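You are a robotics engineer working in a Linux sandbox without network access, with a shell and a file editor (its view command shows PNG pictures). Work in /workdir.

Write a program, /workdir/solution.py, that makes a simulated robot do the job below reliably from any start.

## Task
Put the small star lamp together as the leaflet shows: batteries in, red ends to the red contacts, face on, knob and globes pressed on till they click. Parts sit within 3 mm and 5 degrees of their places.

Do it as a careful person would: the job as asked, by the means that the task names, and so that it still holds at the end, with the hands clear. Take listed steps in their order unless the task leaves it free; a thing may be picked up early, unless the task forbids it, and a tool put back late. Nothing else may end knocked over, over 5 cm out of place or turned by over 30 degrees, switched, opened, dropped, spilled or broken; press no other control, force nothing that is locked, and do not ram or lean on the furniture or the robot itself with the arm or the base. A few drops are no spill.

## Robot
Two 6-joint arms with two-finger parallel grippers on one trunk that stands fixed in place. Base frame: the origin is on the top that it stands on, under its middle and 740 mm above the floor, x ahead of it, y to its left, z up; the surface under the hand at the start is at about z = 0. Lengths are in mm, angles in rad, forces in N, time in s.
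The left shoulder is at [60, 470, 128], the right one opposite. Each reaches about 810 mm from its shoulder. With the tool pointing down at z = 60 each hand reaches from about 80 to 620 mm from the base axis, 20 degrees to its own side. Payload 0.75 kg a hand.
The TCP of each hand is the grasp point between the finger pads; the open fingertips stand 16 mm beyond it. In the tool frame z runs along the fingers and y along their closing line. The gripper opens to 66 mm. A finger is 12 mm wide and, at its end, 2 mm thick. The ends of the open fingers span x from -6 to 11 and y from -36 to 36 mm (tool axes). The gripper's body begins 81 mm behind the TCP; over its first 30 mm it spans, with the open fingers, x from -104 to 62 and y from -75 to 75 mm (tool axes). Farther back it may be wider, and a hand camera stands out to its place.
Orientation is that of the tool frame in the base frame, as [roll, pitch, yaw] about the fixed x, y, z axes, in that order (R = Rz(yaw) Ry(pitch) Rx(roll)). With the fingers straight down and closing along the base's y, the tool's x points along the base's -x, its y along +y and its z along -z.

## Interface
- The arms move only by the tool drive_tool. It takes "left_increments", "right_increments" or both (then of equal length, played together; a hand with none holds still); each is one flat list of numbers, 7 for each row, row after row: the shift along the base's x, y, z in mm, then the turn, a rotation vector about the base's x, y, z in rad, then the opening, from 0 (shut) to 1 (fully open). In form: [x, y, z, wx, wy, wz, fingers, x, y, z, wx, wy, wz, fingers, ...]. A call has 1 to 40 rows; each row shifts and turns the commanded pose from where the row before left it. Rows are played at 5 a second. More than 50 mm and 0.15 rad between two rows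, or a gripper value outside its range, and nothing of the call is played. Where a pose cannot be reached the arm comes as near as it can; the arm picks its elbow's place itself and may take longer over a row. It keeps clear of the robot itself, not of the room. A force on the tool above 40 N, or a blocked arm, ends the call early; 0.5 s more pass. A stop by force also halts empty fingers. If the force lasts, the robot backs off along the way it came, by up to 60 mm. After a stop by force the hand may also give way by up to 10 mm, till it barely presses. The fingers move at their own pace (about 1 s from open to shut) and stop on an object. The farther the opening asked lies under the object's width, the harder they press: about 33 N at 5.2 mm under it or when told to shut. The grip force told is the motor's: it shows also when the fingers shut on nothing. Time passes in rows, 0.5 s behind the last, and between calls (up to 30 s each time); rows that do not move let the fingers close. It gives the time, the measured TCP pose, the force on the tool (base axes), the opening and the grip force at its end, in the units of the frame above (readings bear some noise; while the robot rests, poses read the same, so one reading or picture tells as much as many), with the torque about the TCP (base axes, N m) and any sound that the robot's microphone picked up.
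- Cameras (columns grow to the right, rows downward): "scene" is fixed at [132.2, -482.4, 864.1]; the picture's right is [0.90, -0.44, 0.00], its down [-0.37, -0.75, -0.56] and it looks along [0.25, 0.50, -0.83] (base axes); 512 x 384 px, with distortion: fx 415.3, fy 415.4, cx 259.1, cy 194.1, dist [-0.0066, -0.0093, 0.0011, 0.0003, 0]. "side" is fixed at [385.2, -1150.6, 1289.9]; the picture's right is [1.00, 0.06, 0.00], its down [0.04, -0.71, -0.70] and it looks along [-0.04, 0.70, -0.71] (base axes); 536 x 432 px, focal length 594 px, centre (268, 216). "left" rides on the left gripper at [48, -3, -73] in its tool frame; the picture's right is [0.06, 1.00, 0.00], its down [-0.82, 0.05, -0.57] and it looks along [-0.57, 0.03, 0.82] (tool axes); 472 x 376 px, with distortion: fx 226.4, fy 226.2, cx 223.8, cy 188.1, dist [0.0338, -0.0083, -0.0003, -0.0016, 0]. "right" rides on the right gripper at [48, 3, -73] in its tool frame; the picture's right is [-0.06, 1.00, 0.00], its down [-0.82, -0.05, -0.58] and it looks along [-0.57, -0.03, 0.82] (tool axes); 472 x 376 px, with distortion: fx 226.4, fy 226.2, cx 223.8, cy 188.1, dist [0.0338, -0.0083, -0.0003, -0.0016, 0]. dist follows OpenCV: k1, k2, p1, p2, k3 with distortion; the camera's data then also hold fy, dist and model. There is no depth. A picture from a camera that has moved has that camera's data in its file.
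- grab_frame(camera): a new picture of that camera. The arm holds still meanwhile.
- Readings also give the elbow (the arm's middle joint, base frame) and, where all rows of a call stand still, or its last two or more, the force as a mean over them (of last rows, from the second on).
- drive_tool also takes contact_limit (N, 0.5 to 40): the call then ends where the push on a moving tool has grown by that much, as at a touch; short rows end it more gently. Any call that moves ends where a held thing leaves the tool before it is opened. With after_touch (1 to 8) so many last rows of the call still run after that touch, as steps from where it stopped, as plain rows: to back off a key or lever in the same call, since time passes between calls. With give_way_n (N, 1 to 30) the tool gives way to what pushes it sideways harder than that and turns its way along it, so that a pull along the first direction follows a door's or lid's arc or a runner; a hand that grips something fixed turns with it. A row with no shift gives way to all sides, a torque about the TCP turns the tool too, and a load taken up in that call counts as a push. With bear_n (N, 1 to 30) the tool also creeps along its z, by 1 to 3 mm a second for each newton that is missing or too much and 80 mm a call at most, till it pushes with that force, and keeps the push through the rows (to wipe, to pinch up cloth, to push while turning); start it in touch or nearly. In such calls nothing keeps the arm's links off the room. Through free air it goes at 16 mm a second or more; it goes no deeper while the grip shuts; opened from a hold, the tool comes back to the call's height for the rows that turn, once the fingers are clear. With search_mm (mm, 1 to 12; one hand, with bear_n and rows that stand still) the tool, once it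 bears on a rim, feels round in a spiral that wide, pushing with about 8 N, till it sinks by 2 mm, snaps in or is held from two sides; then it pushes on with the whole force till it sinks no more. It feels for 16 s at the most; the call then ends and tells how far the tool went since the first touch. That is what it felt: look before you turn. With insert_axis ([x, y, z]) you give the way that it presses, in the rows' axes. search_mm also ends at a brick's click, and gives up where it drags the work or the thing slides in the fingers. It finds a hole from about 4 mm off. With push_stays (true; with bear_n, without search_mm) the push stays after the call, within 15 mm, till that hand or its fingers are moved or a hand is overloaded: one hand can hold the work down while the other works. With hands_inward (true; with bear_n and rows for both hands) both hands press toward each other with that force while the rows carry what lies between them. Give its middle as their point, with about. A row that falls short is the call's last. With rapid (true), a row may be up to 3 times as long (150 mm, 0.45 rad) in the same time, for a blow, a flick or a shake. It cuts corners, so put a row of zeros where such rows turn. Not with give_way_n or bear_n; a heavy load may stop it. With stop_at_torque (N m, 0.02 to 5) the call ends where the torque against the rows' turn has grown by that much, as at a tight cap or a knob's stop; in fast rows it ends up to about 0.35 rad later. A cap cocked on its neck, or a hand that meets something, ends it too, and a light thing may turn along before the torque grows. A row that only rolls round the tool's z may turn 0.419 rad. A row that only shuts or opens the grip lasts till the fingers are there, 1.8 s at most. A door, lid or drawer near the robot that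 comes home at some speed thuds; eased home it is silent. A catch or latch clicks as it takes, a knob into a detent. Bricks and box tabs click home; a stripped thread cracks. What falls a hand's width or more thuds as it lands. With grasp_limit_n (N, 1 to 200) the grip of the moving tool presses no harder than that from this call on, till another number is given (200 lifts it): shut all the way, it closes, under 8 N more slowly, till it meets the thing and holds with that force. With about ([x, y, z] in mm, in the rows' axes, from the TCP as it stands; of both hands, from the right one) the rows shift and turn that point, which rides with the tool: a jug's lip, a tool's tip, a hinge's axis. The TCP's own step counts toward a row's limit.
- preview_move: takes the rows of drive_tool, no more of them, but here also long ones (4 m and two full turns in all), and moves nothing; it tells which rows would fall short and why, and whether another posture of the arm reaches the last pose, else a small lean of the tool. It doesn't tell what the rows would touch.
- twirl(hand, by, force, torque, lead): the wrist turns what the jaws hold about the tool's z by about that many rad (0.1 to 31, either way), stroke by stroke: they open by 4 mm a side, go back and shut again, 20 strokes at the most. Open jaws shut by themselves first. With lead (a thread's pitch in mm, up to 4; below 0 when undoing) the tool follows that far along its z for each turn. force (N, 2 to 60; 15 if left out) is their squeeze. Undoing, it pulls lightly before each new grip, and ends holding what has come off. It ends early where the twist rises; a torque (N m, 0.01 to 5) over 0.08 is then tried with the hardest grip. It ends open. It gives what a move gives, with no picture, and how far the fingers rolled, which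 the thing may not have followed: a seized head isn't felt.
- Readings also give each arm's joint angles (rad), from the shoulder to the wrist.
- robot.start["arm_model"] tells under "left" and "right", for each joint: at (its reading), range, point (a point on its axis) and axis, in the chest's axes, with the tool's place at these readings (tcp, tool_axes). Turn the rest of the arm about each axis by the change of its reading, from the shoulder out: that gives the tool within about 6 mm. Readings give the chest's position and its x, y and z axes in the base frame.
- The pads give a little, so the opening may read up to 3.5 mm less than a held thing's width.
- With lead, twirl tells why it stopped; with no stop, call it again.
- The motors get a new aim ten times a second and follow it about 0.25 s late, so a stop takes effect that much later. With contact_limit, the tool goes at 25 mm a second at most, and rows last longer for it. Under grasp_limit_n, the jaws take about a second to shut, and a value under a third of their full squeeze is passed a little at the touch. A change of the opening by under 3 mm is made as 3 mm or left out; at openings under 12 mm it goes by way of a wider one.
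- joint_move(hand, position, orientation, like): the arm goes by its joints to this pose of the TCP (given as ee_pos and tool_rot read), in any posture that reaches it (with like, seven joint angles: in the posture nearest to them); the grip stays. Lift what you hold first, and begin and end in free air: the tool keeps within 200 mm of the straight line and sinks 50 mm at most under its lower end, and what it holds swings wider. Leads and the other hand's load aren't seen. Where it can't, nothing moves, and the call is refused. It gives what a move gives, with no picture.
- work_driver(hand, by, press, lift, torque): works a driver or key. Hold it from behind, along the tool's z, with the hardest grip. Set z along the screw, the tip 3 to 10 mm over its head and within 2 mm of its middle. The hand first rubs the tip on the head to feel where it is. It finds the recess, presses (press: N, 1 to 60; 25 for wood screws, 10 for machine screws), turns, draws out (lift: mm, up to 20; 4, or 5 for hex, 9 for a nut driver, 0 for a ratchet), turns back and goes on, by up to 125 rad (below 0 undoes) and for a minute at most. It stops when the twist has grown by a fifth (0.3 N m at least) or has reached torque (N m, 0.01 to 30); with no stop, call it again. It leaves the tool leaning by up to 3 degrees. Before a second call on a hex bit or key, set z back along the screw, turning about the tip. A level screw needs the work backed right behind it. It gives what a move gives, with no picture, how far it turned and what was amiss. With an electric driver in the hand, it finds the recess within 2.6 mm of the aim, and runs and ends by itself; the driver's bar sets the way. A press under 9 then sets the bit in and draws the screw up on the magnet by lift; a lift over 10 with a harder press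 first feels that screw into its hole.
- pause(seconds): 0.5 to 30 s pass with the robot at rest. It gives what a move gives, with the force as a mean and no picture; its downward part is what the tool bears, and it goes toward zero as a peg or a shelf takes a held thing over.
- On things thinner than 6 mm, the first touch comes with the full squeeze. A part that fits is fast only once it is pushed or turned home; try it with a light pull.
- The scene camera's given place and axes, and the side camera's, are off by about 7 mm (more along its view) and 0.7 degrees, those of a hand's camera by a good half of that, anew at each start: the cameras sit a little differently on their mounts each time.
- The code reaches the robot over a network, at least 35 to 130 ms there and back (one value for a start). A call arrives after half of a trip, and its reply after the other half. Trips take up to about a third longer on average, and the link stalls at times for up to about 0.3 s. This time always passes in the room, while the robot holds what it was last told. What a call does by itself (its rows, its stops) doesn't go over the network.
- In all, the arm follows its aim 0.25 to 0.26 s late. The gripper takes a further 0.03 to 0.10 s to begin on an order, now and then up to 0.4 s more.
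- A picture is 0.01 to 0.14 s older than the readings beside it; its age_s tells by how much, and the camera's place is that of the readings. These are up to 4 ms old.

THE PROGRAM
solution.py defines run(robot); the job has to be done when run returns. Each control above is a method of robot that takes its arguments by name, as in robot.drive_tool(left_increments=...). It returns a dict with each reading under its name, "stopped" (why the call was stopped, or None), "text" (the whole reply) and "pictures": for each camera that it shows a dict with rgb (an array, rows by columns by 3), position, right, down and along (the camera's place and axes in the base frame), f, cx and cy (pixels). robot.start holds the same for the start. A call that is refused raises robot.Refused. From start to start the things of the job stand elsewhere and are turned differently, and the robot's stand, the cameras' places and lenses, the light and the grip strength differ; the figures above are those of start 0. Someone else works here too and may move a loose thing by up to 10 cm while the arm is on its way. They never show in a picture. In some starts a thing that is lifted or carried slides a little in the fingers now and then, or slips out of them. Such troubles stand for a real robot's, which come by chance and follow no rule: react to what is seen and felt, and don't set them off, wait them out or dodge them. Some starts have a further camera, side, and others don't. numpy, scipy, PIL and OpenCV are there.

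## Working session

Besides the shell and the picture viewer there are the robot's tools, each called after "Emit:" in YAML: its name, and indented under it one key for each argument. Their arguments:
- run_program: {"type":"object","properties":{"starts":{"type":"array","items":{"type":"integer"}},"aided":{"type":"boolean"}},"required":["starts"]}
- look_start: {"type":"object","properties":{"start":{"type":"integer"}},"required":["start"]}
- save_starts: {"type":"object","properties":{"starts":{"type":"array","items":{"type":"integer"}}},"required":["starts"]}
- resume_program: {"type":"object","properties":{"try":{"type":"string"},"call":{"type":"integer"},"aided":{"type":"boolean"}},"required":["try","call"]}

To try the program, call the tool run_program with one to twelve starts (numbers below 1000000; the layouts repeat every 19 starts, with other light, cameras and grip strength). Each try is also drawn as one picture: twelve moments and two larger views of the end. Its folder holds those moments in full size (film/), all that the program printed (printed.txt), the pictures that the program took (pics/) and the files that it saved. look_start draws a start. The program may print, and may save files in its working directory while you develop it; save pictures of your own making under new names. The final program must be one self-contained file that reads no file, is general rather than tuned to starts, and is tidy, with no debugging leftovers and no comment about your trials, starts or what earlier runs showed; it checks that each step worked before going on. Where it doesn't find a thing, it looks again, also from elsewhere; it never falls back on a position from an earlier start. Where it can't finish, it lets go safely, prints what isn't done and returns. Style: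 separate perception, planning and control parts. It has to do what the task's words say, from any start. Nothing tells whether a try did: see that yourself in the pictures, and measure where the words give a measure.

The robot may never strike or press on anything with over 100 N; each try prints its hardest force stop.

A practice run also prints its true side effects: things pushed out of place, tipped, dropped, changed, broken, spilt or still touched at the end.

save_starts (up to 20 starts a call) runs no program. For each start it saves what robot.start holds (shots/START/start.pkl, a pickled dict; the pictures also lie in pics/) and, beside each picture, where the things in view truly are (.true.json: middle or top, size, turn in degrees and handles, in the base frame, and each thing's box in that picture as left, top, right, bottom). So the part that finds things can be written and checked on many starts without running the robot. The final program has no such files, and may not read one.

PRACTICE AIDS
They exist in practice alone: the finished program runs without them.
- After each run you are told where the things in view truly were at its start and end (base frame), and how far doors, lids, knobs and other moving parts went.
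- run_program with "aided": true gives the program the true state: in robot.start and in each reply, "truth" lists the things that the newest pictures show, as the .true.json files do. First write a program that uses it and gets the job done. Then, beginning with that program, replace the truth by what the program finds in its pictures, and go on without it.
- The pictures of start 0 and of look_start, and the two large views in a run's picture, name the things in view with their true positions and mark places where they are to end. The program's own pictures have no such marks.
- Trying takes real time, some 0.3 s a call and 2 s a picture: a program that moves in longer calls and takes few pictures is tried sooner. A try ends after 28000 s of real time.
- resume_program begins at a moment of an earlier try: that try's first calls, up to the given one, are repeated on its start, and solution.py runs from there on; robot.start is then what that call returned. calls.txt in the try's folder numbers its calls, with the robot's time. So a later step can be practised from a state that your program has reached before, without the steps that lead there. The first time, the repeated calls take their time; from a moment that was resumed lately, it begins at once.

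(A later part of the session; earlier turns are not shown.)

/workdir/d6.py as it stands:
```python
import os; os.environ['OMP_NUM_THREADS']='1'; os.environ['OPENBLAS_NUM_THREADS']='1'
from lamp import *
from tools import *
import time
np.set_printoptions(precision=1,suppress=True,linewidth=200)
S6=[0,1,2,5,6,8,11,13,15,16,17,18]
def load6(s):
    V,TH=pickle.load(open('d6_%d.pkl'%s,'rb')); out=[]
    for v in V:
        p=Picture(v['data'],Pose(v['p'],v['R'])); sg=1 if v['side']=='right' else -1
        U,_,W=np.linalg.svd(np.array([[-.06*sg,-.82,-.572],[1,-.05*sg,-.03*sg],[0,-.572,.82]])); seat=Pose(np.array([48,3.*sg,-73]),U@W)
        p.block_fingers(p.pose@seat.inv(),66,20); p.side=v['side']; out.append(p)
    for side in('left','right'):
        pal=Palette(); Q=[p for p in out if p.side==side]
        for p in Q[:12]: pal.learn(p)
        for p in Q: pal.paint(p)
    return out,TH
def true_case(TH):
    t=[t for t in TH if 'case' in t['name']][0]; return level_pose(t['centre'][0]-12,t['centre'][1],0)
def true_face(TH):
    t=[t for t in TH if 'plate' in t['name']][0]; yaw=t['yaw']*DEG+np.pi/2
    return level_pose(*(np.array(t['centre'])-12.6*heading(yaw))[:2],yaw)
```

```bash
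cd /workdir && cat src/e_find.py
```

```text
# ======================================================================
# Perception: finding the things
# ======================================================================

RED, BLUE, BRASS, WHITE, GREY, WOOD = range(6)      # the layers of a picture's paint
LEAST_SCORE, SURE_SCORE = 0.1, 0.23                 # of a find that counts at all, and of a sure one
ROUGH_SPREAD = np.array([15, 15, 15, 0.08, 0.08, 0.08])
WORKSPACE = np.array([[-70.0, -620, 0], [700, 620, 0]])


class Palette:
    """Learns the table's hue at each brightness for one camera, and tells colours against it.

    A layer of paint is 1 where a pixel has that colour, -1 where it hasn't, and 0 where glare
    has washed all colour out.
    """

    def __init__(self):
        self.samples = np.zeros((0, 3))

    @staticmethod
    def _on_table(picture, image):
        pixels = picture.project(ground_grid((30, -500), (600, 560), 8))
        return sample(image, pixels[picture.open_at(pixels)])

    def learn(self, picture):
        if len(self.samples) < 80000:
            self.samples = np.vstack([self.samples, self._on_table(picture, picture.hues())])

    def _table_hues(self, brightness):
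        warmth, level = self.samples[:, 0] - self.samples[:, 1], self.samples[:, 2]
        wood = self.samples[(level > 5.2) | (warmth > 0.5 * np.percentile(warmth, 80))]
        bins = {level: wood[np.abs(wood[:, 2] - level) < 0.06, :2] for level in np.arange(3.9, 5.6, 0.06)}
        bins = {level: np.median(hues, 0) for level, hues in bins.items() if len(hues) > 20}
        return [np.interp(brightness, list(bins), hues) for hues in np.transpose(list(bins.values()))]

    def paint(self, picture):
        hues = picture.hues()
        level = hues[..., 2]
        redder, bluer = np.moveaxis(hues[..., :2], -1, 0) - self._table_hues(level)
        gain = np.interp(level, [5.05, 5.33, 5.49, 5.57], [1, 0.75, 0.4, 0.25])
        cooler = bluer - redder
        wood = (cooler < 0.11) & (np.abs(redder - 0.01) < 0.11) & (bluer > -0.22)
        seen = self._on_table(picture, np.float32(np.dstack([level, wood])))
        seen = seen[seen[:, 1] > 0.9, 0]
        shade = min(np.percentile(seen, 30), 5.0) if len(seen) > 50 else 4.8
        layers = np.dstack([ramp((redder + 0.62 * bluer) / gain, 0.12, 0.3) * (redder > 0.03),
                            ramp(cooler / np.interp(level, [4.4, 4.9, 5.3, 5.5], [0.6, 0.4, 0.18, 0.1]), 1, 1.4),
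                            ramp(-bluer / gain, 0.1, 0.28) * (bluer < -0.06),
                            ramp(level - shade, 0.05, 0.25) * (np.abs(redder) < 0.2) * (np.abs(bluer - 0.05) < 0.3),
                            ramp(cooler / gain, 0.1, 0.25) * (cooler / gain < 0.9),
                            wood])
        picture.paint = np.uint8(127.5 + 127 * (layers - (1 - layers) * ramp(level, 5.5, 5.3)[..., None]))


def view_worth(picture, points):
    """How good a picture is for these points: near, from above and unblocked."""
    sight = picture.pose.p - points
    distance = np.linalg.norm(sight, axis=-1)
    return picture.sees(points) * np.clip(sight[..., 2] / distance, 0, 1) ** 4 * (250 / distance) ** 2


def best_views(pictures, point, radius, count=4):
    around = circles(point, radius, 6)[0]
    worths = [np.mean(view_worth(picture, around)) * picture.sees(around).mean() ** 2 for picture in pictures]
    return [pictures[k] for k in np.argsort(worths)[::-1][:count] if worths[k] > 0.02]


class Mosaic:
    """The pictures' paint and edge directions, laid on a level plane and averaged."""

    def __init__(self, pictures, low, high, z, cell=1.5):
        self.cell, self.points = cell, ground_grid(low, high, cell, z)
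        size = self.points.shape[:2]
        total, paint, edges = np.full(size, 0.02), np.zeros((*size, 6), np.float32), np.zeros(size, np.complex64)
        for picture in pictures:
            rows, columns = np.nonzero(view_worth(picture, self.points[::8, ::8]) > 0.04)
            if len(rows) == 0:
                continue
            window = tuple(slice(max(8 * line.min() - 8, 0), 8 * line.max() + 8) for line in (rows, columns))
            pixels = picture.project(self.points[window])
            worth = cv2.erode(np.float32(view_worth(picture, self.points[window])), np.ones((3, 3)))
            hues = sample(picture.hues(), pixels)
            slope = (cv2.Sobel(hues, -1, 0, 1) + 1j * cv2.Sobel(hues, -1, 1, 0)) * np.float32([0.09, 0.09, 0.125])
            doubled = np.sum(slope ** 2, -1)
            edges[window] += worth * doubled / (np.abs(doubled) + 0.03 ** 2)
            paint[window] += worth[..., None] * picture.paint_at(pixels)
            total[window] += worth
        self.paint, self.edges = np.moveaxis(paint / total[..., None], -1, 0), edges / total

    def patch(self, reach, yaw=0.0):
        """The cells round a point, in axes that are turned by yaw."""
        half = int(reach / self.cell + 1) * self.cell
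        return ground_grid((-half, -half), (half + 0.1, half + 0.1), self.cell) @ spin(2, yaw)

    @staticmethod
    def mean(layer, mask):
        return cv2.filter2D(np.float32(layer), -1, np.float32(mask / np.abs(mask).sum()))

    def match(self, outline):
        """How well the edges round each cell follow an outline, given by its normals' doubled angles."""
        outline = np.complex64(outline / np.abs(outline).sum())
        return sum(cv2.filter2D(np.float32(part(self.edges)), -1, part(outline).copy()) for part in (np.real, np.imag))

    def outline(self, beyond, width):
        """The same for an outline that is given by the distance beyond it over a patch."""
        slope = np.gradient(beyond)
        return self.match(np.exp(2j * np.arctan2(slope[1], slope[0]) - np.square(beyond / width)))

    def peaks(self, scores, least, spacing, most):
        """The places and layers of the highest values in a stack of scores, and not too many in one place."""
        scores, found = np.array(scores), []
        best = scores.max(0)
        while len(found) < most and best.max() > least:
            i, j = np.unravel_index(best.argmax(), best.shape)
            found.append((self.points[i, j], scores[:, i, j].argmax()))
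            distance = apart(self.points, self.points[i, j])
            best[distance < spacing] = -np.inf
            best[distance < 3 * spacing] *= 0.7
        return found


def colour_share(pictures, pose, skin, layer, ball=0.0):
    """How far the skin (points and normals) shows in this colour, from 0 to 1; a ball may hide it."""
    points, normals, values = pose(skin[0]), skin[1] @ pose.R.T, [np.zeros(0)]
    for picture in pictures:
        sight, inward = unit(picture.pose.p - points), pose.p - points
        hidden = (np.sum(inward * sight, 1) > 0) & (np.linalg.norm(np.cross(inward, sight), axis=1) < ball)
        shown = picture.sees(points) & (np.sum(sight * normals, 1) > 0.3) & ~hidden
        values.append(picture.paint_at(picture.project(points[shown]))[:, layer])
    values = np.concatenate(values)
    return np.maximum(values, 0).sum() / (np.abs(values).sum() + 0.05 * len(values) + 1)


def drum_skin(radius, heights, axes=np.eye(3), lid=None):
    points = circles(np.outer(heights, Z), radius, 18)[0]
    normals = unit(points * [1, 1, 0])
    if lid is not None:
        top = np.vstack([circles(lid * Z, radius * share, 9)[0] for share in (0.3, 0.7)])
        points, normals = np.vstack([points, top]), np.vstack([normals, np.tile(Z, (len(top), 1))])
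    return points @ axes.T, normals @ axes.T


BLUE_SKIN = drum_skin(BATTERY_RADIUS, np.arange(-22, 10, 5), spin(1, np.pi / 2))
RED_SKIN = drum_skin(BATTERY_RADIUS, (15, 18.5, 22), spin(1, np.pi / 2))
KNOB_SKIN = drum_skin(KNOB_RADIUS, (-4, 0, 4), lid=KNOB_HALF)
KNOB_HALO = circles(np.outer((-5, 5), Z), 17, 12)[0], np.tile(Z, (24, 1))
CAP_SKIN = drum_skin(CAP_RADIUS, (-13, -15.5, -18))
BALL_SKIN = (lambda ways: (BALL_RADIUS * ways, ways))(unit(drum_skin(1, (-0.3, 0.3, 1, 3))[0]))


def judge_battery(pictures, pose):
    return min(colour_share(pictures, pose, BLUE_SKIN, BLUE), colour_share(pictures, pose, RED_SKIN, RED))


def judge_knob(pictures, pose):
    return colour_share(pictures, pose, KNOB_SKIN, RED) * (1 - colour_share(pictures, pose, KNOB_HALO, RED))


def stray_brass(picture, pose):
    """How clearly, from 0 to 1, a cap shows beside a globe's ball where by this pose there is none."""
    sight = unit(pose.p - picture.pose.p)
    ring = pose.p + np.stack([circles(0 * Z, radius, 36)[0] for radius in (15.3, 16.8, 18.3)]) @ righting(Z, sight).T
    aside = np.linalg.norm(np.cross(ring - pose(-16 * Z), sight), axis=-1) > CAP_RADIUS + 5
    brass = picture.paint_at(picture.project(ring))[..., BRASS].clip(0) * aside * picture.sees(ring)
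    return ndimage.uniform_filter1d(brass.mean(0), 4, mode="wrap").max()


def judge_globe(pictures, pose):
    white = colour_share(pictures, pose, BALL_SKIN, WHITE)
    if pose.R[2, 2] < 0.9:
        return white * (0.3 + 0.7 * colour_share(pictures, pose, CAP_SKIN, BRASS, BALL_RADIUS + 1))
    return white * 0.7 * ramp(np.mean([stray_brass(picture, pose) for picture in pictures] or 1), 0.5, 0.15)


@dataclass(eq=False)
class Part:
    kind: str
    pose: Pose
    score: float = 1.0

    @property
    def lying(self):
        return self.kind == "globe" and self.pose.R[2, 2] < 0.8

    @property
    def floor(self):
        """The height of what it rests on."""
        return self.pose.p[2] - (BALL_RADIUS if self.lying else KINDS[self.kind].rest)


def lying_globe(point, cap_bearing):
    return Pose(np.array(point, float), spin(2, cap_bearing) @ spin(1, -GLOBE_TILT))


def own_spread(pose, shifts, turns):
    """A spread for align, from one along the base's axes and one about the thing's own."""
    return np.r_[np.sqrt(np.square(pose.R.T) @ np.square(shifts)), turns] + 1e-3


def measure(part, pictures, spread=(2.5, 2.5, 1.2), reaches=(6,)):
    """Fits a part that rests about there, and scores it by its edges and colours."""
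    kind, pose = part.kind, part.pose
    turns = {"battery": [0, 0.03, 0.1], "face": [0.01, 0.01, 0.04]}.get(kind, [0.15, 0.02, 0] if part.lying else [0] * 3)
    pictures = best_views(pictures, pose.p, 22)
    fit = align(pictures, KINDS[kind].shape, pose, own_spread(pose, spread, turns), reaches)
    judge = {"battery": judge_battery, "knob": judge_knob, "globe": judge_globe}.get(kind)
    likeness = judge(pictures, fit.pose) if judge else ramp(fit.share, 0.4, 0.6)
    found = Part(kind, fit.pose, fit.strength * likeness * ramp(fit.pose.p[2] - pose.p[2], -4, -1.5))
    if found.floor < 2.2:
        found.pose = found.pose.shifted(-found.floor * Z)
    return found


def battery_guesses(pictures, low, high, floor):
    mosaic = Mosaic(pictures, low, high, floor + BATTERY_RADIUS + 3)
    yaws, scores = np.arange(24) * 15 * DEG, []
    for yaw in yaws:
        x, y, _ = np.moveaxis(mosaic.patch(30, yaw), -1, 0)
        inside, beside = np.abs(y) < 6, np.abs(np.abs(y) - 13) < 3
        blue, red = (mosaic.mean(mosaic.paint[layer], along & inside)
                     - mosaic.mean(np.maximum(mosaic.paint[layer], 0), along & beside)
                     for layer, along in ((BLUE, (x > -24) & (x < 11)), (RED, (x > 13) & (x < 24))))
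        scores.append(np.minimum(blue, red) + 0.2 * (blue + red))
    return [level_pose(*p[:2], yaws[k], floor + BATTERY_RADIUS) for p, k in mosaic.peaks(scores, 0.03, 6, 10)]


def knob_guesses(pictures, low, high, floor):
    mosaic = Mosaic(pictures, low, high, floor + KNOB_HALF + 3)
    radius = np.linalg.norm(mosaic.patch(24), axis=-1)
    score = (mosaic.mean(mosaic.paint[RED], radius < 8)
             - 2 * mosaic.mean(np.maximum(mosaic.paint[RED], 0), np.abs(radius - 19) < 3))
    return [level_pose(*p[:2], 0, floor + KNOB_HALF) for p, _ in mosaic.peaks([score], 0.03, 4, 12)]


def globe_guesses(pictures, low, high, floor):
    mosaic = Mosaic(pictures, low, high, floor + BALL_RADIUS)
    beyond = np.linalg.norm(mosaic.patch(19), axis=-1) - BALL_RADIUS
    ball = mosaic.outline(beyond - 0.4, 1.7) + 0.3 * (mosaic.mean(mosaic.paint[WHITE], beyond < -3) - 1)
    yaws, caps = np.arange(24) * 15 * DEG, []
    for yaw in yaws:
        x, y, _ = np.abs(np.moveaxis(mosaic.patch(24, yaw) - 16 * X, -1, 0))
        outline = np.exp(2j * yaw) * (1.0 * ((np.abs(x - 5) < 1.2) & (y < 7)) - ((x < 4) & (np.abs(y - 9) < 1.2)))
        caps.append(mosaic.mean(mosaic.paint[BRASS], (x < 4) & (y < 8)) + 0.7 * mosaic.match(outline))
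    return ([lying_globe(p, yaws[k]) for p, k in mosaic.peaks(ball + 0.4 * np.array(caps), 0.08, 6, 40)]
            + [level_pose(*p[:2], 0, floor + CAP_END) for p, _ in mosaic.peaks([ball], 0.12, 6, 12)])


def star_guesses(mosaic, star):
    yaws, scores = np.arange(-36, 36, 3) * DEG, []
    for yaw in yaws:
        beyond = star_distance(mosaic.patch(150, yaw), star)
        bands = 1.0 * ((beyond < 0) & (beyond > -20)) - ((beyond > 4) & (beyond < 22))
        scores.append(mosaic.mean(mosaic.paint[GREY], bands) + mosaic.outline(beyond, 4))
    return [level_pose(*p[:2], yaws[k]) for p, k in mosaic.peaks(scores, 0.3, 100, 3)]


def find_star(name, pictures, centre, radius, rough=False):
    """The fit of the open case, the loose face or the closed lamp, or None.

    With rough, the thing or the camera may be off by some degrees.
    """
    star, top, shape, mark, lift = {"case": (CASE_STAR, CASE_TOP - 5, case_shape, holder_shape, 0),
                                    "face": (FACE_STAR, FACE_TOP, face_shape, ring_shape, 0),
                                    "lamp": (FACE_STAR, FACE_TOP, lamp_shape, ring_shape, CASE_TOP)}[name]
    spread, reaches, seeds = (ROUGH_SPREAD, (14, 8, 4), 4) if rough else ([5, 5, 1, 0.003, 0.003, 0.05], (8, 4), 1)
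    for guess in star_guesses(Mosaic(pictures, centre - radius - 150, centre + radius + 150, top + lift, 3), star):
        views = best_views(pictures, guess.p, 100, 3)
        fit = max((align(views, shape, guess, spread, reaches, seed) for seed in range(seeds)), key=lambda f: f.share)
        if fit.share > 0.47 and fit.count > 120:
            pose = max((fit.pose @ level_pose(0, 0, k * 72 * DEG) for k in range(5)),
                       key=lambda p: align(views, mark, p.shifted(lift * Z), [0.3] * 3 + [1e-3] * 3).strength)
            return align(views, shape, pose, spread)
    return None


def sight_case(picture, case):
    """The fit of the case in a picture whose camera is known only roughly, or None."""
    for scale, reaches in ((0.4, (14, 8, 4)), (1, (24, 14, 8, 4))):
        fit = max((align([picture], case_shape, case, scale * ROUGH_SPREAD, reaches, seed) for seed in range(3)),
                  key=lambda fit: fit.share)
        if fit.share > 0.6:
            return fit
    fit = find_star("case", [picture], case.p, 80, rough=True)
    return fit if fit and fit.share > 0.6 and abs(wrap(fit.pose.yaw - case.yaw)) < 0.5 else None


def find_card(pictures, centre, radius):
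    """The pose of the batteries' card, which has nearly the table's colour, or None."""
    mosaic = Mosaic(pictures, centre - radius - 50, centre + radius + 50, CARD_HALF[2], 2.5)
    yaws = np.arange(30) * 6 * DEG
    scores = [mosaic.outline(beyond, 2.5) + 0.15 * mosaic.mean(mosaic.paint[WOOD], beyond < 0)
              for beyond in (card_distance(mosaic.patch(60, yaw)) for yaw in yaws)]
    fits = [align(best_views(pictures, p, 45), card_shape, level_pose(*p[:2], yaws[k]), [3, 3, 0.3, 1e-3, 1e-3, 0.06], (6,))
            for p, k in mosaic.peaks(scores, 0.25, 20, 4)]
    fits = [fit for fit in fits if fit.share > 0.65 and fit.count > 90]
    return max(fits, key=lambda fit: fit.share).pose if fits else None


def find_parts(kind, pictures, centre, radius, floor=0.0):
    """The parts of a kind that rest at this height round a point, best first."""
    if kind == "face":
        fit = find_star(kind, pictures, centre, radius)
        return [Part(kind, fit.pose, fit.strength)] if fit else []
    guesses = {"battery": battery_guesses, "knob": knob_guesses, "globe": globe_guesses}[kind]
    low, high = np.maximum(centre - radius - 30, WORKSPACE[0]), np.minimum(centre + radius + 30, WORKSPACE[1])
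    found = [measure(Part(kind, pose), pictures) for pose in guesses(pictures, low, high, floor)
             if apart(pose.p, centre) < radius]
    parts = []
    for part in sorted(found, key=lambda part: -part.score * (1 if part.lying else 0.55)):
        if part.score > LEAST_SCORE and not any(overlap(part, other) for other in parts):
            parts.append(part)
    return [best_turned(part, pictures) if part.lying else part for part in parts]


def best_turned(globe, pictures):
    """The best fit of a lying globe, among those with its cap a little to either side."""
    others = [Part("globe", lying_globe(globe.pose.p, bearing(-globe.pose.R[:, 2]) + swing)) for swing in (-0.5, 0, 0.5)]
    return max([globe] + [measure(other, pictures) for other in others], key=lambda part: part.score)


def overlap(one, other):
    """Whether two finds take up the same room, so that only one of them can be true."""
    a, b = (part.pose(KINDS[part.kind].balls[:, :3]) for part in (one, other))
    reach = KINDS[one.kind].balls[:, 3:] + KINDS[other.kind].balls[:, 3]
    return bool((np.linalg.norm(a[:, None] - b, axis=-1) < 0.7 * reach).any())


def red_contact(pictures, case, holder):
    """The direction, in the case's frame, from a battery holder's middle to its red contact."""
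    def redness(way):
        plate = case([holder + [x, 26.5 * way, z] for x in (-4, 0, 4) for z in (0, 3, 6)])
        return sum(picture.paint_at(picture.project(plate))[:, RED].mean() for picture in views)

    views = best_views(pictures, case.p, 40, 8)
    return max((-1, 1), key=redness) * Y


def track(part, picture):
    """The part as a close picture shows it near its place, or None."""
    again = measure(part, [picture], (4, 4, 0.3), (14, 8, 5))
    found = [again]
    if part.kind != "face" or again.score < LEAST_SCORE:
        found += find_parts(part.kind, [picture], part.pose.p, 110 if part.kind == "face" else 30, part.floor)
    return max((other for other in found if overlap(other, part) and other.score > LEAST_SCORE),
               key=lambda other: other.score * (1.25 if other is again else 1), default=None)


def without_load(picture, kind, pose):
    """The picture with a held part masked out."""
    picture = picture.moved(picture.pose)
    picture.free = picture.free.copy()
    if kind == "face":
        corners = star_corners(FACE_STAR)
        pieces = [np.vstack([corners[[k - 1, k, k + 1]], -corners[k] / 4]) for k in range(0, 10, 2)]
        pieces = [np.vstack([piece, piece + FACE_TOP * Z]) for piece in pieces]
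        pieces += [circles([post + 8 * Z, post + COLLAR_TOP * Z], COLLAR_RADIUS, 10)[0] for post in POSTS]
    else:
        pieces = [np.vstack([ball[:3] + ball[3] * unit(list(itertools.product((-1, 0, 1), repeat=3)))
                             for ball in KINDS[kind].balls])]
    for piece in pieces:
        picture.block(picture.project(pose(piece)), 5)
    return picture


def in_hand(picture, tool, kind, held, loose):
    """Fits a held part. Unless loose, it is taken to be at the height and attitude that it was taken at."""
    turns = {"battery": [0, 0.08, 0.08], "face": [0.04, 0.04, 0.04]}.get(kind, [0.12, 0.12, 0])
    spread = own_spread(tool @ held, [2.5] * 3, turns) if loose else own_spread(
        tool @ held, [1.5, 1.5, 0.15], np.multiply(turns, kind in ("battery", "face")))
    fit = max((align([picture], KINDS[kind].shape, tool @ held, spread, reaches) for reaches in ((), (6,), (18, 10, 5))),
              key=lambda fit: fit.strength)
    return tool.inv() @ fit.pose, fit.share
```

```bash
cd /workdir && cat src/f_scene.py; for s in 2; do awk '$1>=255 && $1<=310' runs/017_start$s/trace.txt | cut -c1-220; done
```

```text
# ======================================================================
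# Perception: what is known of the scene
# ======================================================================

class Room:
    """Where other things may stand: all space, less that through which the table has been seen."""

    LOW, CELL, SIZE = np.array([-140.0, -650.0, 5.0]), 10, (90, 131, 29)

    def __init__(self):
        self.cells = np.float32(self.LOW + self.CELL * np.moveaxis(np.indices(self.SIZE), 0, -1))
        self.seen, self.clear = np.zeros((2, *self.SIZE), np.float32)
        self.glaring = np.zeros(self.SIZE[:2], np.float32)
        self.field = None

    @staticmethod
    def below(picture, points):
        """Which points the camera looks down on steeply enough to have the table behind them."""
        return picture.pose.p[2] - points[..., 2] > 20 + 0.7 * apart(points, picture.pose.p)

    def carve(self, picture):
        steep = self.below(picture, self.cells)
        pixels = picture.project(self.cells[steep])
        shown = picture.open_at(pixels)
        self.seen[steep] += shown
        self.clear[steep] += shown & (sample(cv2.erode(picture.paint[..., WOOD], np.ones((3, 3))), pixels) > 200)
        ground = picture.project(self.cells[:, :, 0])
        self.glaring += steep[:, :, 0] * picture.open_at(ground) * sample(picture.glare, ground)

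    def build(self, centre, known):
        """Makes the distance field; known marks the columns that hold a thing with a model of its own.

        What hasn't been seen is taken to be low near the work and tall behind it, and to stand
        upright or lean back on a foot that hides the table.
        """
        x, z = self.cells[..., 0], self.cells[..., 2]
        tallest = np.select([x < -40, x > centre[0] + 200, apart(self.cells, centre) < 330], [0, 270, 120], 160)
        solid = (z < tallest) & (self.clear < np.maximum(1, np.where(z < 90, 0.3, 0.15) * self.seen)) & ~known[..., None]
        foot = self.clear[..., 0] <= 0.8 * self.seen[..., 0]
        solid[..., :9] = (solid[..., :9] | solid[..., 2:9].any(-1, keepdims=True)) & foot[..., None]
        for k in range(9, self.SIZE[2]):
            solid[..., k] &= solid[..., k - 1] | np.roll(solid[..., k - 1], k % 2, axis=0)
        outside, inside = ndimage.distance_transform_edt(~solid), ndimage.distance_transform_edt(solid)
        self.field = np.float32(self.CELL * np.where(solid, 1 - inside, outside))

    def _read(self, grid, points):
        index = np.moveaxis((points - self.LOW)[..., :grid.ndim] / self.CELL, -1, 0)
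        return ndimage.map_coordinates(grid, index, order=1, mode="nearest")

    def distance(self, points):
        return self._read(self.field, points) + np.maximum(points[..., 2] - self.cells[0, 0, -1, 2], 0)

    def glare(self, points):
        return self._read(ndimage.uniform_filter(self.glaring / (self.seen[..., 0] + 0.1), 5), points)


@dataclass(eq=False)
class Seat:
    kind: str
    pose: Pose          # of the part when it is home, in the case's frame
    filled: bool = False


def lamp_seats(pictures, case):
    return ([Seat("battery", Pose(holder, spin(2, bearing(red_contact(pictures, case, holder))))) for holder in HOLDERS]
            + [Seat("face", level_pose(0, 0, 0, CASE_TOP)), Seat("knob", Pose(SPINDLE + KNOB_SEAT * Z, np.eye(3)))]
            + [Seat("globe", Pose(post + GLOBE_SEAT * Z, np.eye(3))) for post in POSTS])


def is_home(part, home):
    axis = KINDS[part.kind].axis
    return np.linalg.norm(part.pose.p - home.p) < 2 and (part.pose.R @ axis) @ (home.R @ axis) > 0.99


def rod_distance(points, rods):
    """Distance to round-topped upright rods, given as rows of their top's centre and their radius."""
    x, y, z = np.moveaxis(np.float32(points), -1, 0)
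    nearest = np.full(x.shape, 1e3, np.float32)
    for a, b, top, radius in np.float32(rods):
        np.minimum(nearest, np.sqrt((x - a) ** 2 + (y - b) ** 2 + np.maximum(z - top, 0) ** 2) - radius, nearest)
    return nearest


def slab_distance(beyond, above):
    """Distance to an upright body, from that beyond its outline and that above its top."""
    return np.hypot(np.maximum(beyond, 0), np.maximum(above, 0)) + np.minimum(np.maximum(beyond, above), 0)


class Scene:
    """The case with its seats, the loose parts, the robot's own body and the room round them."""

    TRUNK = np.array([[0, 0, 45, 56], [0, 0, 110, 42], [0, 0, 2000, 24]])

    def __init__(self, shoulders):
        self.case, self.card, self.seats, self.parts, self.room = level_pose(300, 0, 0), None, [], [], Room()
        self.body = np.vstack([self.TRUNK, *[[[x, y, 140, 92], [x, y, -20, 112]] for x, y, _ in shoulders]])
        self.rebuild()

    @property
    def closed(self):
        return any(seat.filled for seat in self.seats if seat.kind == "face")

    def open_seats(self, kind):
        return [seat for seat in self.seats if seat.kind == kind and not seat.filled]

    def loose(self, kind):
        return [part for part in self.parts if part.kind == kind]

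    def seated(self):
        return [Part(seat.kind, self.case @ seat.pose) for seat in self.seats if seat.filled]

    def shape(self):
        """The edges of the lamp as far as it is built."""
        globes = [seat.pose.p for seat in self.seats if seat.filled and seat.kind == "globe"]
        shape = lamp_shape if self.closed else case_shape
        return hidden_by(shape, balls(globes, BALL_RADIUS)) if globes else shape

    def find_loose(self, pictures, centre, radius):
        """The parts, of the kinds still wanted, that the pictures show on the table or on the lamp."""
        def on_lamp(part):
            return star_distance(self.case.inv()(part.pose.p), CASE_STAR) < 0

        found = []
        for kind in {seat.kind for seat in self.seats if not seat.filled}:
            found += [part for part in find_parts(kind, pictures, centre, radius) if not on_lamp(part)]
            if kind != "face" and apart(centre, self.case.p) < radius + 100:
                for floor in [CASE_TOP + FACE_TOP] if self.closed else [4, 16] * (kind == "battery"):
                    found += filter(on_lamp, find_parts(kind, pictures, self.case.p, 115, floor))
                perched = [measure(Part(kind, (self.case @ seat.pose).shifted(4 * Z)), pictures, (1.5, 1.5, 3))
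                           for seat in self.open_seats(kind) if self.closed or kind == "battery"]
                found += [part for part in perched if part.score > SURE_SCORE]
        for face in [part for part in found if part.kind == "face"]:
            found = [part for part in found
                     if part is face or star_distance(face.pose.inv()(part.pose.p), FACE_STAR) > 0]
        return found

    def note(self, found, replaced):
        """Puts new finds in place of older ones, leaving out those that a surer find rules out."""
        self.parts = [part for part in self.parts if part not in replaced]
        for part in sorted(found, key=lambda part: -part.score):
            rivals = [other for other in self.parts + self.seated() if overlap(part, other)]
            if all(other.score < part.score for other in rivals):
                self.parts = [other for other in self.parts if other not in rivals] + [part]
        for seat, part in itertools.product(self.seats, list(self.parts)):
            if part.kind == seat.kind and is_home(part, self.case @ seat.pose):
                seat.filled = True
                self.parts.remove(part)
        for kind in KINDS:
            spare = sorted(self.loose(kind), key=lambda part: -part.score)[len(self.open_seats(kind)):]
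            self.parts = [part for part in self.parts if part not in spare or part.score > SURE_SCORE]

    def rebuild(self):
        ground = self.room.cells[:, :, 0]
        known = (rod_distance(ground, self.body) < 25) | (self.part_distance(ground * [1, 1, 0]) < 14)
        known |= apart(ground, self.case.p) < 115
        self.room.build(self.case.p, known)

    def part_distance(self, points, without=None):
        """Distance to the lamp, the card and the loose parts."""
        parts = [part for part in self.parts if part is not without] + self.seated()
        rods = [balls(self.case(POSTS + 54 * Z), 5.5), balls(self.case(SPINDLE + 43 * Z), 4)] + [
            np.c_[part.pose(KINDS[part.kind].balls[:, :3]), KINDS[part.kind].balls[:, 3]] for part in parts]
        slabs = [(self.case, wall_distance, CASE_TOP)] + [
            (part.pose, lambda local: star_distance(local, FACE_STAR), FACE_TOP) for part in parts if part.kind == "face"]
        if self.card:
            rods.append(balls(self.card(CARD_PEGS), 3))
            slabs.append((self.card, card_distance, CARD_HALF[2]))
        rods, flat = np.vstack(rods), points.reshape(-1, 3)
        near = ((rods[:, :2] > flat[:, :2].min(0) - 90) & (rods[:, :2] < flat[:, :2].max(0) + 90)).all(1)
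        nearest = rod_distance(points, rods[near])
        for pose, outline, top in slabs:
            close = (apart(points, pose.p) < 200) & (points[..., 2] < pose.p[2] + top + 70)
            local = pose.inv()(points[close])
            nearest[close] = np.minimum(nearest[close], slab_distance(outline(local), local[:, 2] - top))
        return nearest

    def fixed_distance(self, points):
        """Distance to the robot's body and to the things that are none of the job's."""
        return np.minimum(rod_distance(points, self.body), self.room.distance(points))
256   hand loose [3.  0.  9.5] [ 0.2  0.  -0.1] [-0. -0. -0.] 0.94
256   lamp [ 0.1  0.2 -0.1] -0.0 0.62 131
256   lamp [ 0.1  0.2 -0.1] -0.0 0.63 131
259   settle [0.5 0.5 0.2] [ 0.1 -0.2  0.1]
263   ! drive_tool None snap 
264   press above -1.1 True
268 MOVE g(82,-172,13.9 L 0.49) right -6/42 o42 c2.5 -> put [  70.  -120.    20.2] -136/35 c11.6
268   route right 3
272   track g(82,-172,13.9 L 0.18) [-0.7  0.4  0. ]
274   measure g(82,-172,13.9 L 0.10) [ 0.1 -0.2  0. ]
276   measure g(82,-172,13.9 L 0.04) [0.  0.1 0. ]
276   track None 
276 >> a globe doesn't lie as it did
287 survey [  82.3 -172.5   13.9] 150 g(527,-359,13.9 L 0.47) g(196,-274,13.9 L 0.37) g(266,-309,13.9 L 0.33) g(141,-225,13.9 L 0.56) g(83,-172,13.9 L 0.47)
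289 MOVE g(83,-172,13.9 L 0.47) right -8/42 o42 c2.5 -> put [  70.  -120.    20.2] -135/35 c11.6
289   route right 3
293   track g(76,-171,20.2 0.23) [-6.5  0.7  6.3]
293 >> a globe doesn't lie as it did
300 survey [  76.6 -171.9   20.2] 60 g(527,-359,13.9 L 0.47) g(196,-274,13.9 L 0.37) g(266,-309,13.9 L 0.33) g(141,-225,13.9 L 0.56) g(82,-172,13.9 L 0.46)
302 MOVE g(82,-172,13.9 L 0.46) right -7/42 o42 c2.5 -> put [  70.  -120.    20.2] -136/35 c11.6
306   track g(76,-171,20.2 0.24) [-6.6  1.   6.3]
306 >> a globe doesn't lie as it did
306   route right 3
```

```bash
cd /workdir && awk '$1>=535 && $1<=570' runs/017_start3/trace.txt | cut -c1-220; echo; awk '$1>=505 && $1<=540' runs/017_start8/trace.txt | cut -c1-220
```

```text
535   hand loose [ 3.7 -0.1 10.1] [ 0.2 -0.3 -0.2] [-0.   1.1  1.2] 0.79
537   settle [ 0.8 -0.2 -0.3] [-0.2  0.  -0.2]
541 MOVE g(160,-90,13.9 L 1.00) right 29/42 o42 c4.3 -> put [160.  -90.   20.2] -150/35 c15.7
544   track g(164,-89,20.2 0.19) [3.5 0.5 6.3]
544 >> a globe doesn't lie as it did
551 survey [164.3 -89.8  20.2] 60 g(93,-81,13.9 L 0.51) g(161,-91,13.9 L 0.59)
554 MOVE g(161,-91,13.9 L 0.59) left -136/14 o42 c0.4 -> put [100.  150.   13.9] 178/15 c22.8
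556   track g(161,-90,13.9 L 0.43) [0.1 0.5 0. ]
558   measure g(161,-90,13.9 L 0.46) [0.2 0.  0. ]
560   measure g(161,-90,13.9 L 0.37) [ 0. -0.  0.]
567   settle [0.2 0.  0.3] [ 0.  -0.3 -0.3]
568   fingers 0 25.2
569   hand tight [ 3.7 -0.1 10.4] [-0.  -0.1 -0.3] [ 0. -0. -0.] 0.60
569   hand loose [ 4.1 -0.3  9.5] [ 0.5 -0.2 -0.9] [-0.1  0.4 -0.3] 0.70

507   settle [ 0.5 -0.6 -0.6] [-0.2  0.  -0.2]
511 MOVE g(100,-120,13.9 L 1.00) right 29/42 o42 c2.5 -> put [ 100.  -120.    20.2] -150/35 c11.1
514   track g(96,-122,20.2 0.18) [-4.5 -2.   6.3]
514 >> a globe doesn't lie as it did
521 survey [  96.  -122.6   20.2] 60 g(459,-363,13.9 L 0.35) g(101,-119,13.9 L 0.32)
523 MOVE g(101,-119,13.9 L 0.32) right 30/42 o42 c2.5 -> put [ 100.  -120.    20.2] -149/35 c11.0
526   track g(95,-122,20.2 0.21) [-5.3 -2.8  6.3]
526 >> a globe doesn't lie as it did
533 survey [  95.8 -122.8   20.2] 60 g(459,-363,13.9 L 0.35) g(100,-120,13.9 L 0.34)
535 MOVE g(100,-120,13.9 L 0.34) right 33/42 o42 c2.5 -> put [ 100.  -120.    20.2] -150/34 c11.0
538   track g(95,-122,20.2 0.21) [-5.3 -2.6  6.3]
538 >> a globe doesn't lie as it did
```

```bash
cd /workdir && python3 rv.py 017_start2 272 274 276 293 306 && cp v/a.png v/b.png && python3 rv.py 017_start8 514 526 538 && cp v/a.png v/c.png && python3 rv.py 017_start3 544 556 558 && cat src/g_plan.py
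```

```text
# ======================================================================
# Planning: grips, places, routes and views
# ======================================================================

FINGERTIP = np.array([3.5, 0, 16.4])        # midway between the fingertips, in the tool frame
FAR, NEAR, LIFT, ARRIVAL = 95, 42, 45, 55   # how far off a hand looks, lifts a part and arrives with it
TOO_TIGHT = 50                              # a pose that costs more than this isn't used
EXTRA_MOVE = 6                              # the cost of having to set a part down and take it again
YAWS = np.arange(24) * 15 * DEG


def grip_pose(point, axes, depth):
    """The tool's pose with this point between the pads, depth behind the fingertips."""
    return Pose(point - axes @ (FINGERTIP - depth * Z), axes)


def tool_for(kind, held, goal, axes):
    """The tool's pose, turned no more than needed from these axes, that brings a held part to its goal."""
    if kind == "face":
        return goal @ held.inv()
    axes = righting(axes @ held.R @ KINDS[kind].axis, goal.R @ KINDS[kind].axis) @ axes
    return Pose(goal.p - axes @ held.p, axes)


def stacked(poses):
    return np.array([pose.p for pose in poses]), np.array([pose.R for pose in poses])


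def hand_points(opening):
    """Points on a hand, in the tool frame, and the room that each wants round it."""
    fingers = [[x, side * (opening / 2 + thick), FINGERTIP[2] - back] for back in (0, 7, 15, 26, 40, 60)
               for x in np.linspace(-1.5 - 0.36 * back, 9 + 0.2 * back, 2 + (back > 20))
               for thick in (1, 2.5 + 0.4 * back)[back == 0:] for side in (-1, 1)]
    outline = ((-104, 40), (-70, 55), (-35, 75), (0, 75), (35, 75), (62, 45))
    body = [[x, y * half, z] for x, half in outline for y in (-1, -0.5, 0, 0.5, 1) for z in (-81, -130)
            if z == -81 or abs(y) == 1]
    camera = [[x, y, -68] for x in (36, 62) for y in (-20, 20)]
    points = np.array(fingers + body + camera)
    return points, 2 + 0.13 * np.minimum(FINGERTIP[2] - points[:, 2], 100)


def load_points(kind, held):
    """The same for a held part."""
    own = star_edges(FACE_STAR, 0, 4)[0] if kind == "face" else np.vstack(
        [KINDS[kind].balls[:, :3] + 0.9 * KINDS[kind].balls[:, 3:] * way for way in (X, -X, Y, -Y, Z, -Z)])
    return held(own), np.full(len(own), 2.0)


def squeeze(distances, margins):
    """0 with twice the wanted room, 20 with 0.6 of it, and rising on from there."""
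    return 20 * np.square(np.maximum(2 - (distances / margins).min(-1), 0) / 1.4)


def lean(axes):
    """How far a tool is from pointing straight down."""
    return np.arccos(np.clip(-axes[..., 2, 2], -1, 1))


@dataclass(eq=False)
class Grip:
    tool: Pose
    held: Pose          # the part in the tool frame
    opening: float      # of the fingers on their way in and out
    width: float        # that they should read when shut on it
    seats: bool         # whether the part can be put into its seat like this
    cost: float
    arm: object = None


@dataclass(eq=False)
class Move:
    part: Part
    grip: Grip
    goal: Pose          # of the part
    seat: Seat          # None where the part is only set down
    cost: float


def ways_to_grip(part):
    def grip(axes, depth, opening, width, seats, point=part.pose.p, own_axes=part.pose.R):
        tool = grip_pose(point, axes, depth - sink * np.sin(lean(axes)))
        cost = 1.5 * (lean(axes) / 0.6) ** 2 + 4 * (opening < width + 12)
        return Grip(tool, tool.inv() @ Pose(pose.p, own_axes), opening, width, seats, cost)

    def leaning(yaws, pitches, rolls=(0,)):
        return [tool_axes(yaw, pitch * DEG, roll * DEG) for yaw in yaws for pitch in pitches for roll in rolls]

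    pose, sink = part.pose, 0 if part.kind == "globe" else 4      # a leaning fingertip's corner goes deeper
    if part.kind == "battery":
        level = spin(2, pose.yaw) @ spin(1, -np.arcsin(pose.R[2, 0]))
        rolled = [level @ spin(0, roll * DEG) for roll in (-36, -24, -12, 0, 12, 24, 36)]
        return ([grip(own @ axes, 1, 66, 48.8, True, own_axes=own)
                 for own in rolled for axes in leaning((-np.pi / 2, np.pi / 2), (0,))]
                + [grip(own @ axes, 2, 30, 13, False, own_axes=own)
                   for own in rolled[1:-1] for axes in leaning((0, np.pi), (-30, -15, 0, 15, 30))])
    if part.kind == "face":
        return [grip(pose.R @ axes, 4.5, 40, 22.4, True, pose(15 * Z)) for axes in leaning(YAWS, (-10, 0, 10))]
    if part.lying:
        yaws = bearing(pose.R[:, 2]) + np.array([-14, 0, 14, 166, 180, 194]) * DEG
        return [grip(axes, depth, opening, 25.8, False) for depth, opening, roll in ((6, 42, 10), (4.5, 35, 17))
                for axes in leaning(yaws, (-35, -28, -14, 0, 14, 28, 42, 49), (-roll, 0, roll))
                if abs(axes[:, 1] @ pose.R[:, 2]) < 0.3]
    depth, opening, width = (3, 36, 16.8) if part.kind == "knob" else (6, 44, 25.8)
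    return [grip(axes, depth, opening, width, lean(axes) < 0.15) for opening in (opening, width + 10)
            for axes in leaning(YAWS, (-30, -18, -8, 0, 8, 18, 30))]


class Planner:
    """Chooses among poses by their cost: strain on the joints, nearness to things, earlier failures."""

    def __init__(self, scene, arms):
        self.scene, self.arms = scene, arms
        self.shunned = []       # tool poses that didn't work, with what that adds to their cost

    def crowding(self, arm, q, p, axes, opening, part=None, held=None, spare=0.0):
        """The cost of a hand's nearness to things, but for the part that it goes for or holds."""
        points, margins = hand_points(opening)
        if held:
            points, margins = joined((points, margins), load_points(part.kind, held))
        points, margins = p[:, None] + points @ np.swapaxes(axes, -1, -2), margins + spare
        elbow, wrist = arm.kin.links(q)[:2]
        forearm = wrist[:, None] + (elbow - wrist)[:, None] * np.array([0, 0.3])[:, None]
        return (squeeze(points[..., 2], margins) + squeeze(self.scene.part_distance(points, part), margins)
                + squeeze(self.scene.fixed_distance(points), margins + 1)
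                + squeeze(self.scene.fixed_distance(forearm) - 30, 12))

    def pose_cost(self, arm, p, axes, opening, backs=(0,), lifts=(), part=None):
        """The cost of tool poses, with those drawn back and lifted from them."""
        places = [p - back * axes[..., 2] for back in backs] + [p + lift * Z for lift in lifts]
        joints = [arm.calibration.readings(place, axes) for place in places]
        cost = np.max([arm.kin.strain(q) for q in joints], 0) + 0.1 * np.abs(joints[0][:, 5])
        for pose, penalty in self.shunned:
            cost += penalty * ((np.linalg.norm(p - pose.p, axis=1) < 15) & (np.sum(axes * pose.R, (1, 2)) > 2.87))
        crowding = np.zeros(len(p))
        for place, q in zip(places, joints):
            fit = cost + crowding < TOO_TIGHT
            if fit.any():
                crowding[fit] = np.maximum(crowding[fit], self.crowding(arm, q[fit], place[fit], axes[fit], opening, part))
        return np.where(cost + crowding < TOO_TIGHT, cost + crowding, np.inf)

    def grips(self, part, original=None):
        """The ways that either arm can take a part, best first; original is where it is noted as lying."""
        ways, found = ways_to_grip(part), []
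        for arm, opening in itertools.product(self.arms, {way.opening for way in ways}):
            some = [way for way in ways if way.opening == opening]
            costs = self.pose_cost(arm, *stacked([way.tool for way in some]), opening, (0, 22, 55, FAR), (LIFT,),
                                   original or part)
            found += [replace(way, arm=arm, cost=way.cost + cost) for way, cost in zip(some, costs) if cost < np.inf]
        return sorted(found, key=lambda grip: grip.cost)

    def _place_cost(self, part, grip, goals, backs, lifts):
        p, axes = stacked(goals)
        back = grip.held.inv()
        p, axes = p + axes @ back.p, axes @ back.R
        return self.pose_cost(grip.arm, p, axes, grip.opening, backs, lifts, part) + 1.5 * (lean(axes) / 0.6) ** 2

    def seat_move(self, part, grips):
        """The best move that takes a part straight to an open seat, or None."""
        yaws = YAWS if part.kind in ("knob", "globe") else [0.0]
        options = [(seat, self.scene.case @ seat.pose @ level_pose(0, 0, yaw))
                   for seat in self.scene.open_seats(part.kind) for yaw in yaws]
        best, tried = None, []
        for grip in (grip for grip in grips if grip.seats):
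            key = grip.arm, tuple(np.round(grip.held.R[:, 2] if len(yaws) > 1 else grip.held.R.ravel(), 1))
            if key not in tried and (best is None or grip.cost < best.cost):
                tried.append(key)
                lift = max(ARRIVAL, KINDS[part.kind].entry + 30)
                costs = grip.cost + self._place_cost(part, grip, [goal for _, goal in options], (0,), (lift,))
                if costs.min() < (best.cost if best else np.inf):
                    seat, goal = options[costs.argmin()]
                    best = Move(part, grip, goal, seat, costs.min())
        return best

    def _reach(self, arm, points):
        """The strain of coming straight down on these points."""
        axes = tool_axes(bearing(points - arm.kin.shoulder))
        return np.maximum(*[arm.kin.strain(arm.calibration.readings(points + z * Z, axes)) for z in (15, 70)])

    def spots(self, part, arm, count=10):
        """Bare, roomy, shaded spots where this arm can leave a part for an arm that reaches its seat."""
        scene = self.scene
        points = ground_grid(WORKSPACE[0] + 110, WORKSPACE[1] - 100, 30, 8).reshape(-1, 3)
        room = np.minimum(scene.fixed_distance(points), scene.part_distance(points * [1, 1, 0], part))
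        room = np.minimum(room, apart(points, scene.case.p) - 100) - {"battery": 15, "face": 105}.get(part.kind, 0)
        seats = scene.case([seat.pose.p for seat in scene.open_seats(part.kind)])
        onward = np.min([self._reach(other, points) + self._reach(other, seats).min() for other in self.arms], 0)
        cost = (np.minimum(onward, 20) + np.minimum(self._reach(arm, points), 3) + 2 * scene.room.glare(points)
                + 4 * ramp(room, 85, 30) ** 2 + (apart(points, part.pose.p) + apart(points, scene.case.p)) / 250)
        cost[(room < 30) | (apart(points, arm.kin.shoulder) > 660)] = np.inf
        chosen = []
        while len(chosen) < count and cost.min() < np.inf:
            chosen.append((points[cost.argmin()] * [1, 1, 0], cost.min()))
            cost += 1.5 * (apart(points, chosen[-1][0]) < 50) + np.where(apart(points, chosen[-1][0]) < 1, np.inf, 0)
        return chosen

    @staticmethod
    def _stand_cost(grip):
        """What it costs the hand, low over a bare table, to stand a globe up with this grip."""
        tool = level_pose(0, 0, 0, CAP_END) @ grip.held.inv()
        points, margins = hand_points(grip.opening)
        return squeeze(tool(points)[:, 2], margins) + 1.5 * (lean(tool.R) / 0.6) ** 2

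    def _standing_costs(self, globe, goals):
        """For a globe laid down at each of these goals, the least cost of a grip that stands it up."""
        grips = [grip for grip in ways_to_grip(Part("globe", goals[0]))
                 if abs(grip.held.R[1, 2]) < 0.01 and grip.cost + self._stand_cost(grip) < 5.5]
        return np.min([self._stand_cost(grip) + self._place_cost(globe, replace(grip, arm=arm), goals, (0, 40, FAR), ())
                       for grip in grips for arm in self.arms], 0)

    def set_down_moves(self, part, grips, upright):
        """For each of these grips, the best moves to a few spots on the table."""
        moves = []
        for arm in self.arms:
            own = [grip for grip in grips if grip.arm is arm]
            spots = self.spots(part, arm) if own else []
            if not spots:
                continue
            goals = [level_pose(*spot[:2], yaw, KINDS[part.kind].rest) if upright else
                     lying_globe(spot + BALL_RADIUS * Z, yaw) for spot, _ in spots for yaw in YAWS]
            ahead = EXTRA_MOVE + np.repeat([cost for _, cost in spots], len(YAWS))
            if not upright:
                ahead += EXTRA_MOVE + 4 + self._standing_costs(part, goals)
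            for grip in own:
                costs = (grip.cost + ahead + self._place_cost(part, grip, goals, (0, NEAR), (LIFT,))).reshape(len(spots), -1)
                for _ in range(3):
                    i, k = np.unravel_index(costs.argmin(), costs.shape)
                    if costs[i, k] < np.inf:
                        moves.append(Move(part, grip, goals[i * len(YAWS) + k], None, costs[i, k]))
                    costs[i] += 1
                    costs[:, np.abs(wrap(YAWS - YAWS[k])) < 1] += 1.5
        return sorted(moves, key=lambda move: move.cost)

    def _onward_cost(self, move):
        """The cost of seating a part from where a move leaves it upright."""
        onward = self.seat_move(move.part, self.grips(Part(move.part.kind, move.goal), move.part))
        return onward.cost if onward else 2 * TOO_TIGHT + apart(move.goal.p, self.scene.case.p) / 20

    def next_move(self, part):
        """The best next move for a part: to its seat, or to where it can be taken better. None if none."""
        grips = self.grips(part)
        moves = [move for move in [self.seat_move(part, grips)] if move]
        if moves and moves[0].cost < EXTRA_MOVE + 3:
            return moves[0]
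        able = grips[:3]
        if part.lying:
            able = sorted((grip for grip in grips if self._stand_cost(grip) < TOO_TIGHT / 2),
                          key=lambda grip: grip.cost + self._stand_cost(grip))[:4]
        for move in self.set_down_moves(part, able, upright=True)[:5]:
            if all(move.cost < other.cost for other in moves):
                moves.append(replace(move, cost=move.cost + self._onward_cost(move)))
        if part.lying and all(move.cost > 3 * EXTRA_MOVE + 4 for move in moves):
            moves += self.set_down_moves(part, grips[:3], upright=False)
        return min(moves, key=lambda move: move.cost, default=None)

    def easiest(self, parts):
        """These parts in the order in which to try them; one that is already on its way comes first."""
        def effort(part):
            costs = [grip.cost + (self._stand_cost(grip) if part.lying else 0) for grip in self.grips(part)]
            return min(costs + [TOO_TIGHT]) + 60 * ramp(part.score, 0.3, LEAST_SCORE) - 30 * (part.score == 1)
        return sorted(parts, key=effort) if len(parts) > 1 else parts

    def route(self, arm, target, part=None, held=None):
        """Joint positions that lead the hand, with what it holds, clear of things to the target."""
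        def raised(pose, heights):
            joints = [arm.joints_for(pose.shifted(height * Z)) for height in heights]
            return [[]] + [[q] for q in joints if arm.kin.strain(q) < np.inf]

        def crowding(q):
            return self.crowding(arm, q, *arm.calibration.tools(q), arm.width, part, held, spare=9)

        start, end, here = arm.q, arm.joints_for(target), arm.pose
        hub = arm.kin.inverse(arm.kin.shoulder * [1, 1, 0] + 340 * heading((start[0] + end[0]) / 2) + 240 * Z, DOWN)
        hub[5] = (start[5] + end[5]) / 2
        routes = [[start, *up, *via, *over, end] for up in raised(here, (45, 100))
                  for via in ([], [hub]) for over in raised(target, (45, 100))]
        paths = [np.vstack([arm.joint_path(a, b, 25) for a, b in zip(route, route[1:])]) for route in routes]
        given, best = crowding(np.array([start, end])).max(), (np.inf, None)
        for length, k in sorted((0.05 * len(path) + 0.3 * len(routes[k]), k) for k, path in enumerate(paths)):
            if length < best[0]:
                best = min(best, (length + max(crowding(paths[k]).max() - given, 0), k))
        return routes[best[1]][1:] if best[0] < 2 * TOO_TIGHT else None

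    def _free_poses(self, arm, poses):
        costs = self.pose_cost(arm, *stacked(poses), FULL_OPENING)
        return [pose for pose, cost in zip(poses, costs) if cost < 8]

    @staticmethod
    def _tour(arm, poses):
        """The poses in an order with short ways between them."""
        left, tour, q = list(poses), [], arm.q
        while left:
            tour.append(left.pop(np.argmin([np.abs((arm.joints_for(pose) - q) * [3, 3, 2, 1, 1, 1]).max() for pose in left])))
            q = arm.joints_for(tour[-1])
        return tour

    def views_of(self, arm, point, count, distances=(200, 270)):
        """Poses that look at one point from postures as unlike as can be."""
        seat = arm.calibration.seat()
        poses = self._free_poses(arm, [
            Pose(point - axes @ (seat.p + distance * unit([-0.25, 0, 0.97])), axes) for distance in distances
            for axes in (tool_axes(yaw, pitch * DEG, roll * DEG)
                         for yaw in YAWS[::2] for pitch in (-35, -15, 5, 25) for roll in (-25, 0, 25))])
        if not poses:
            return []
        joints = arm.calibration.readings(*stacked(poses)) * [2, 2, 1, 2, 2, 0.6]
        chosen = [np.argmin([lean(pose.R) + 0.1 * abs(q[5]) for pose, q in zip(poses, joints)])]
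        while len(chosen) < min(count, len(poses)):
            chosen.append(np.linalg.norm(joints[:, None] - joints[chosen], axis=2).min(1).argmax())
        return self._tour(arm, [poses[k] for k in chosen])

    def survey_views(self, centre, radius, pictures, variant=0):
        """For each arm, poses that add to these pictures until the table round a point, and the air
        over it, have been seen several times."""
        def worth(picture):
            return np.r_[0.3 * ramp(view_worth(picture, ground), 0.12, 0.45), 0.2 * picture.sees(air) * Room.below(picture, air)]

        ground = ground_grid(*WORKSPACE, 30).reshape(-1, 3)
        ground = ground[(apart(ground, centre) < radius) & (rod_distance(ground, self.scene.body) > 0)]
        air = ground[::2 if variant == 0 else len(ground)] + 170 * Z
        stations = np.vstack([ground_grid(WORKSPACE[0] + 130 + 23 * variant % 70, WORKSPACE[1] - 100, 70, z).reshape(-1, 3)
                              for z in (215, 370)])
        options = [(arm, pose) for arm in self.arms for pose in self._free_poses(arm, [arm.parked] + [
            Pose(station, tool_axes(yaw + variant, pitch * DEG)) for station in stations
            if apart(station, centre) < radius + 150 and apart(station, arm.kin.shoulder) < 620
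            for yaw in YAWS[::3] for pitch in (-15, 15)])]
        gains = np.float32([worth(arm.last_picture.moved(pose @ arm.calibration.seat())) for arm, pose in options])
        wanted = np.r_[np.full(len(ground), 0.7), np.full(len(air), 0.5)] - sum(map(worth, pictures))
        chosen = []
        while options and len(chosen) < 24:
            totals = np.minimum(gains, wanted.clip(0)) @ wanted.clip(0)
            if totals.max() < min(1.0, 0.01 * len(ground)):
                break
            chosen.append(options[totals.argmax()])
            wanted -= gains[totals.argmax()]
            gains[[np.linalg.norm(pose.p - chosen[-1][1].p) < 50 for _, pose in options]] *= 0.3
        return {arm: self._tour(arm, [pose for owner, pose in chosen if owner is arm]) for arm in self.arms}
```

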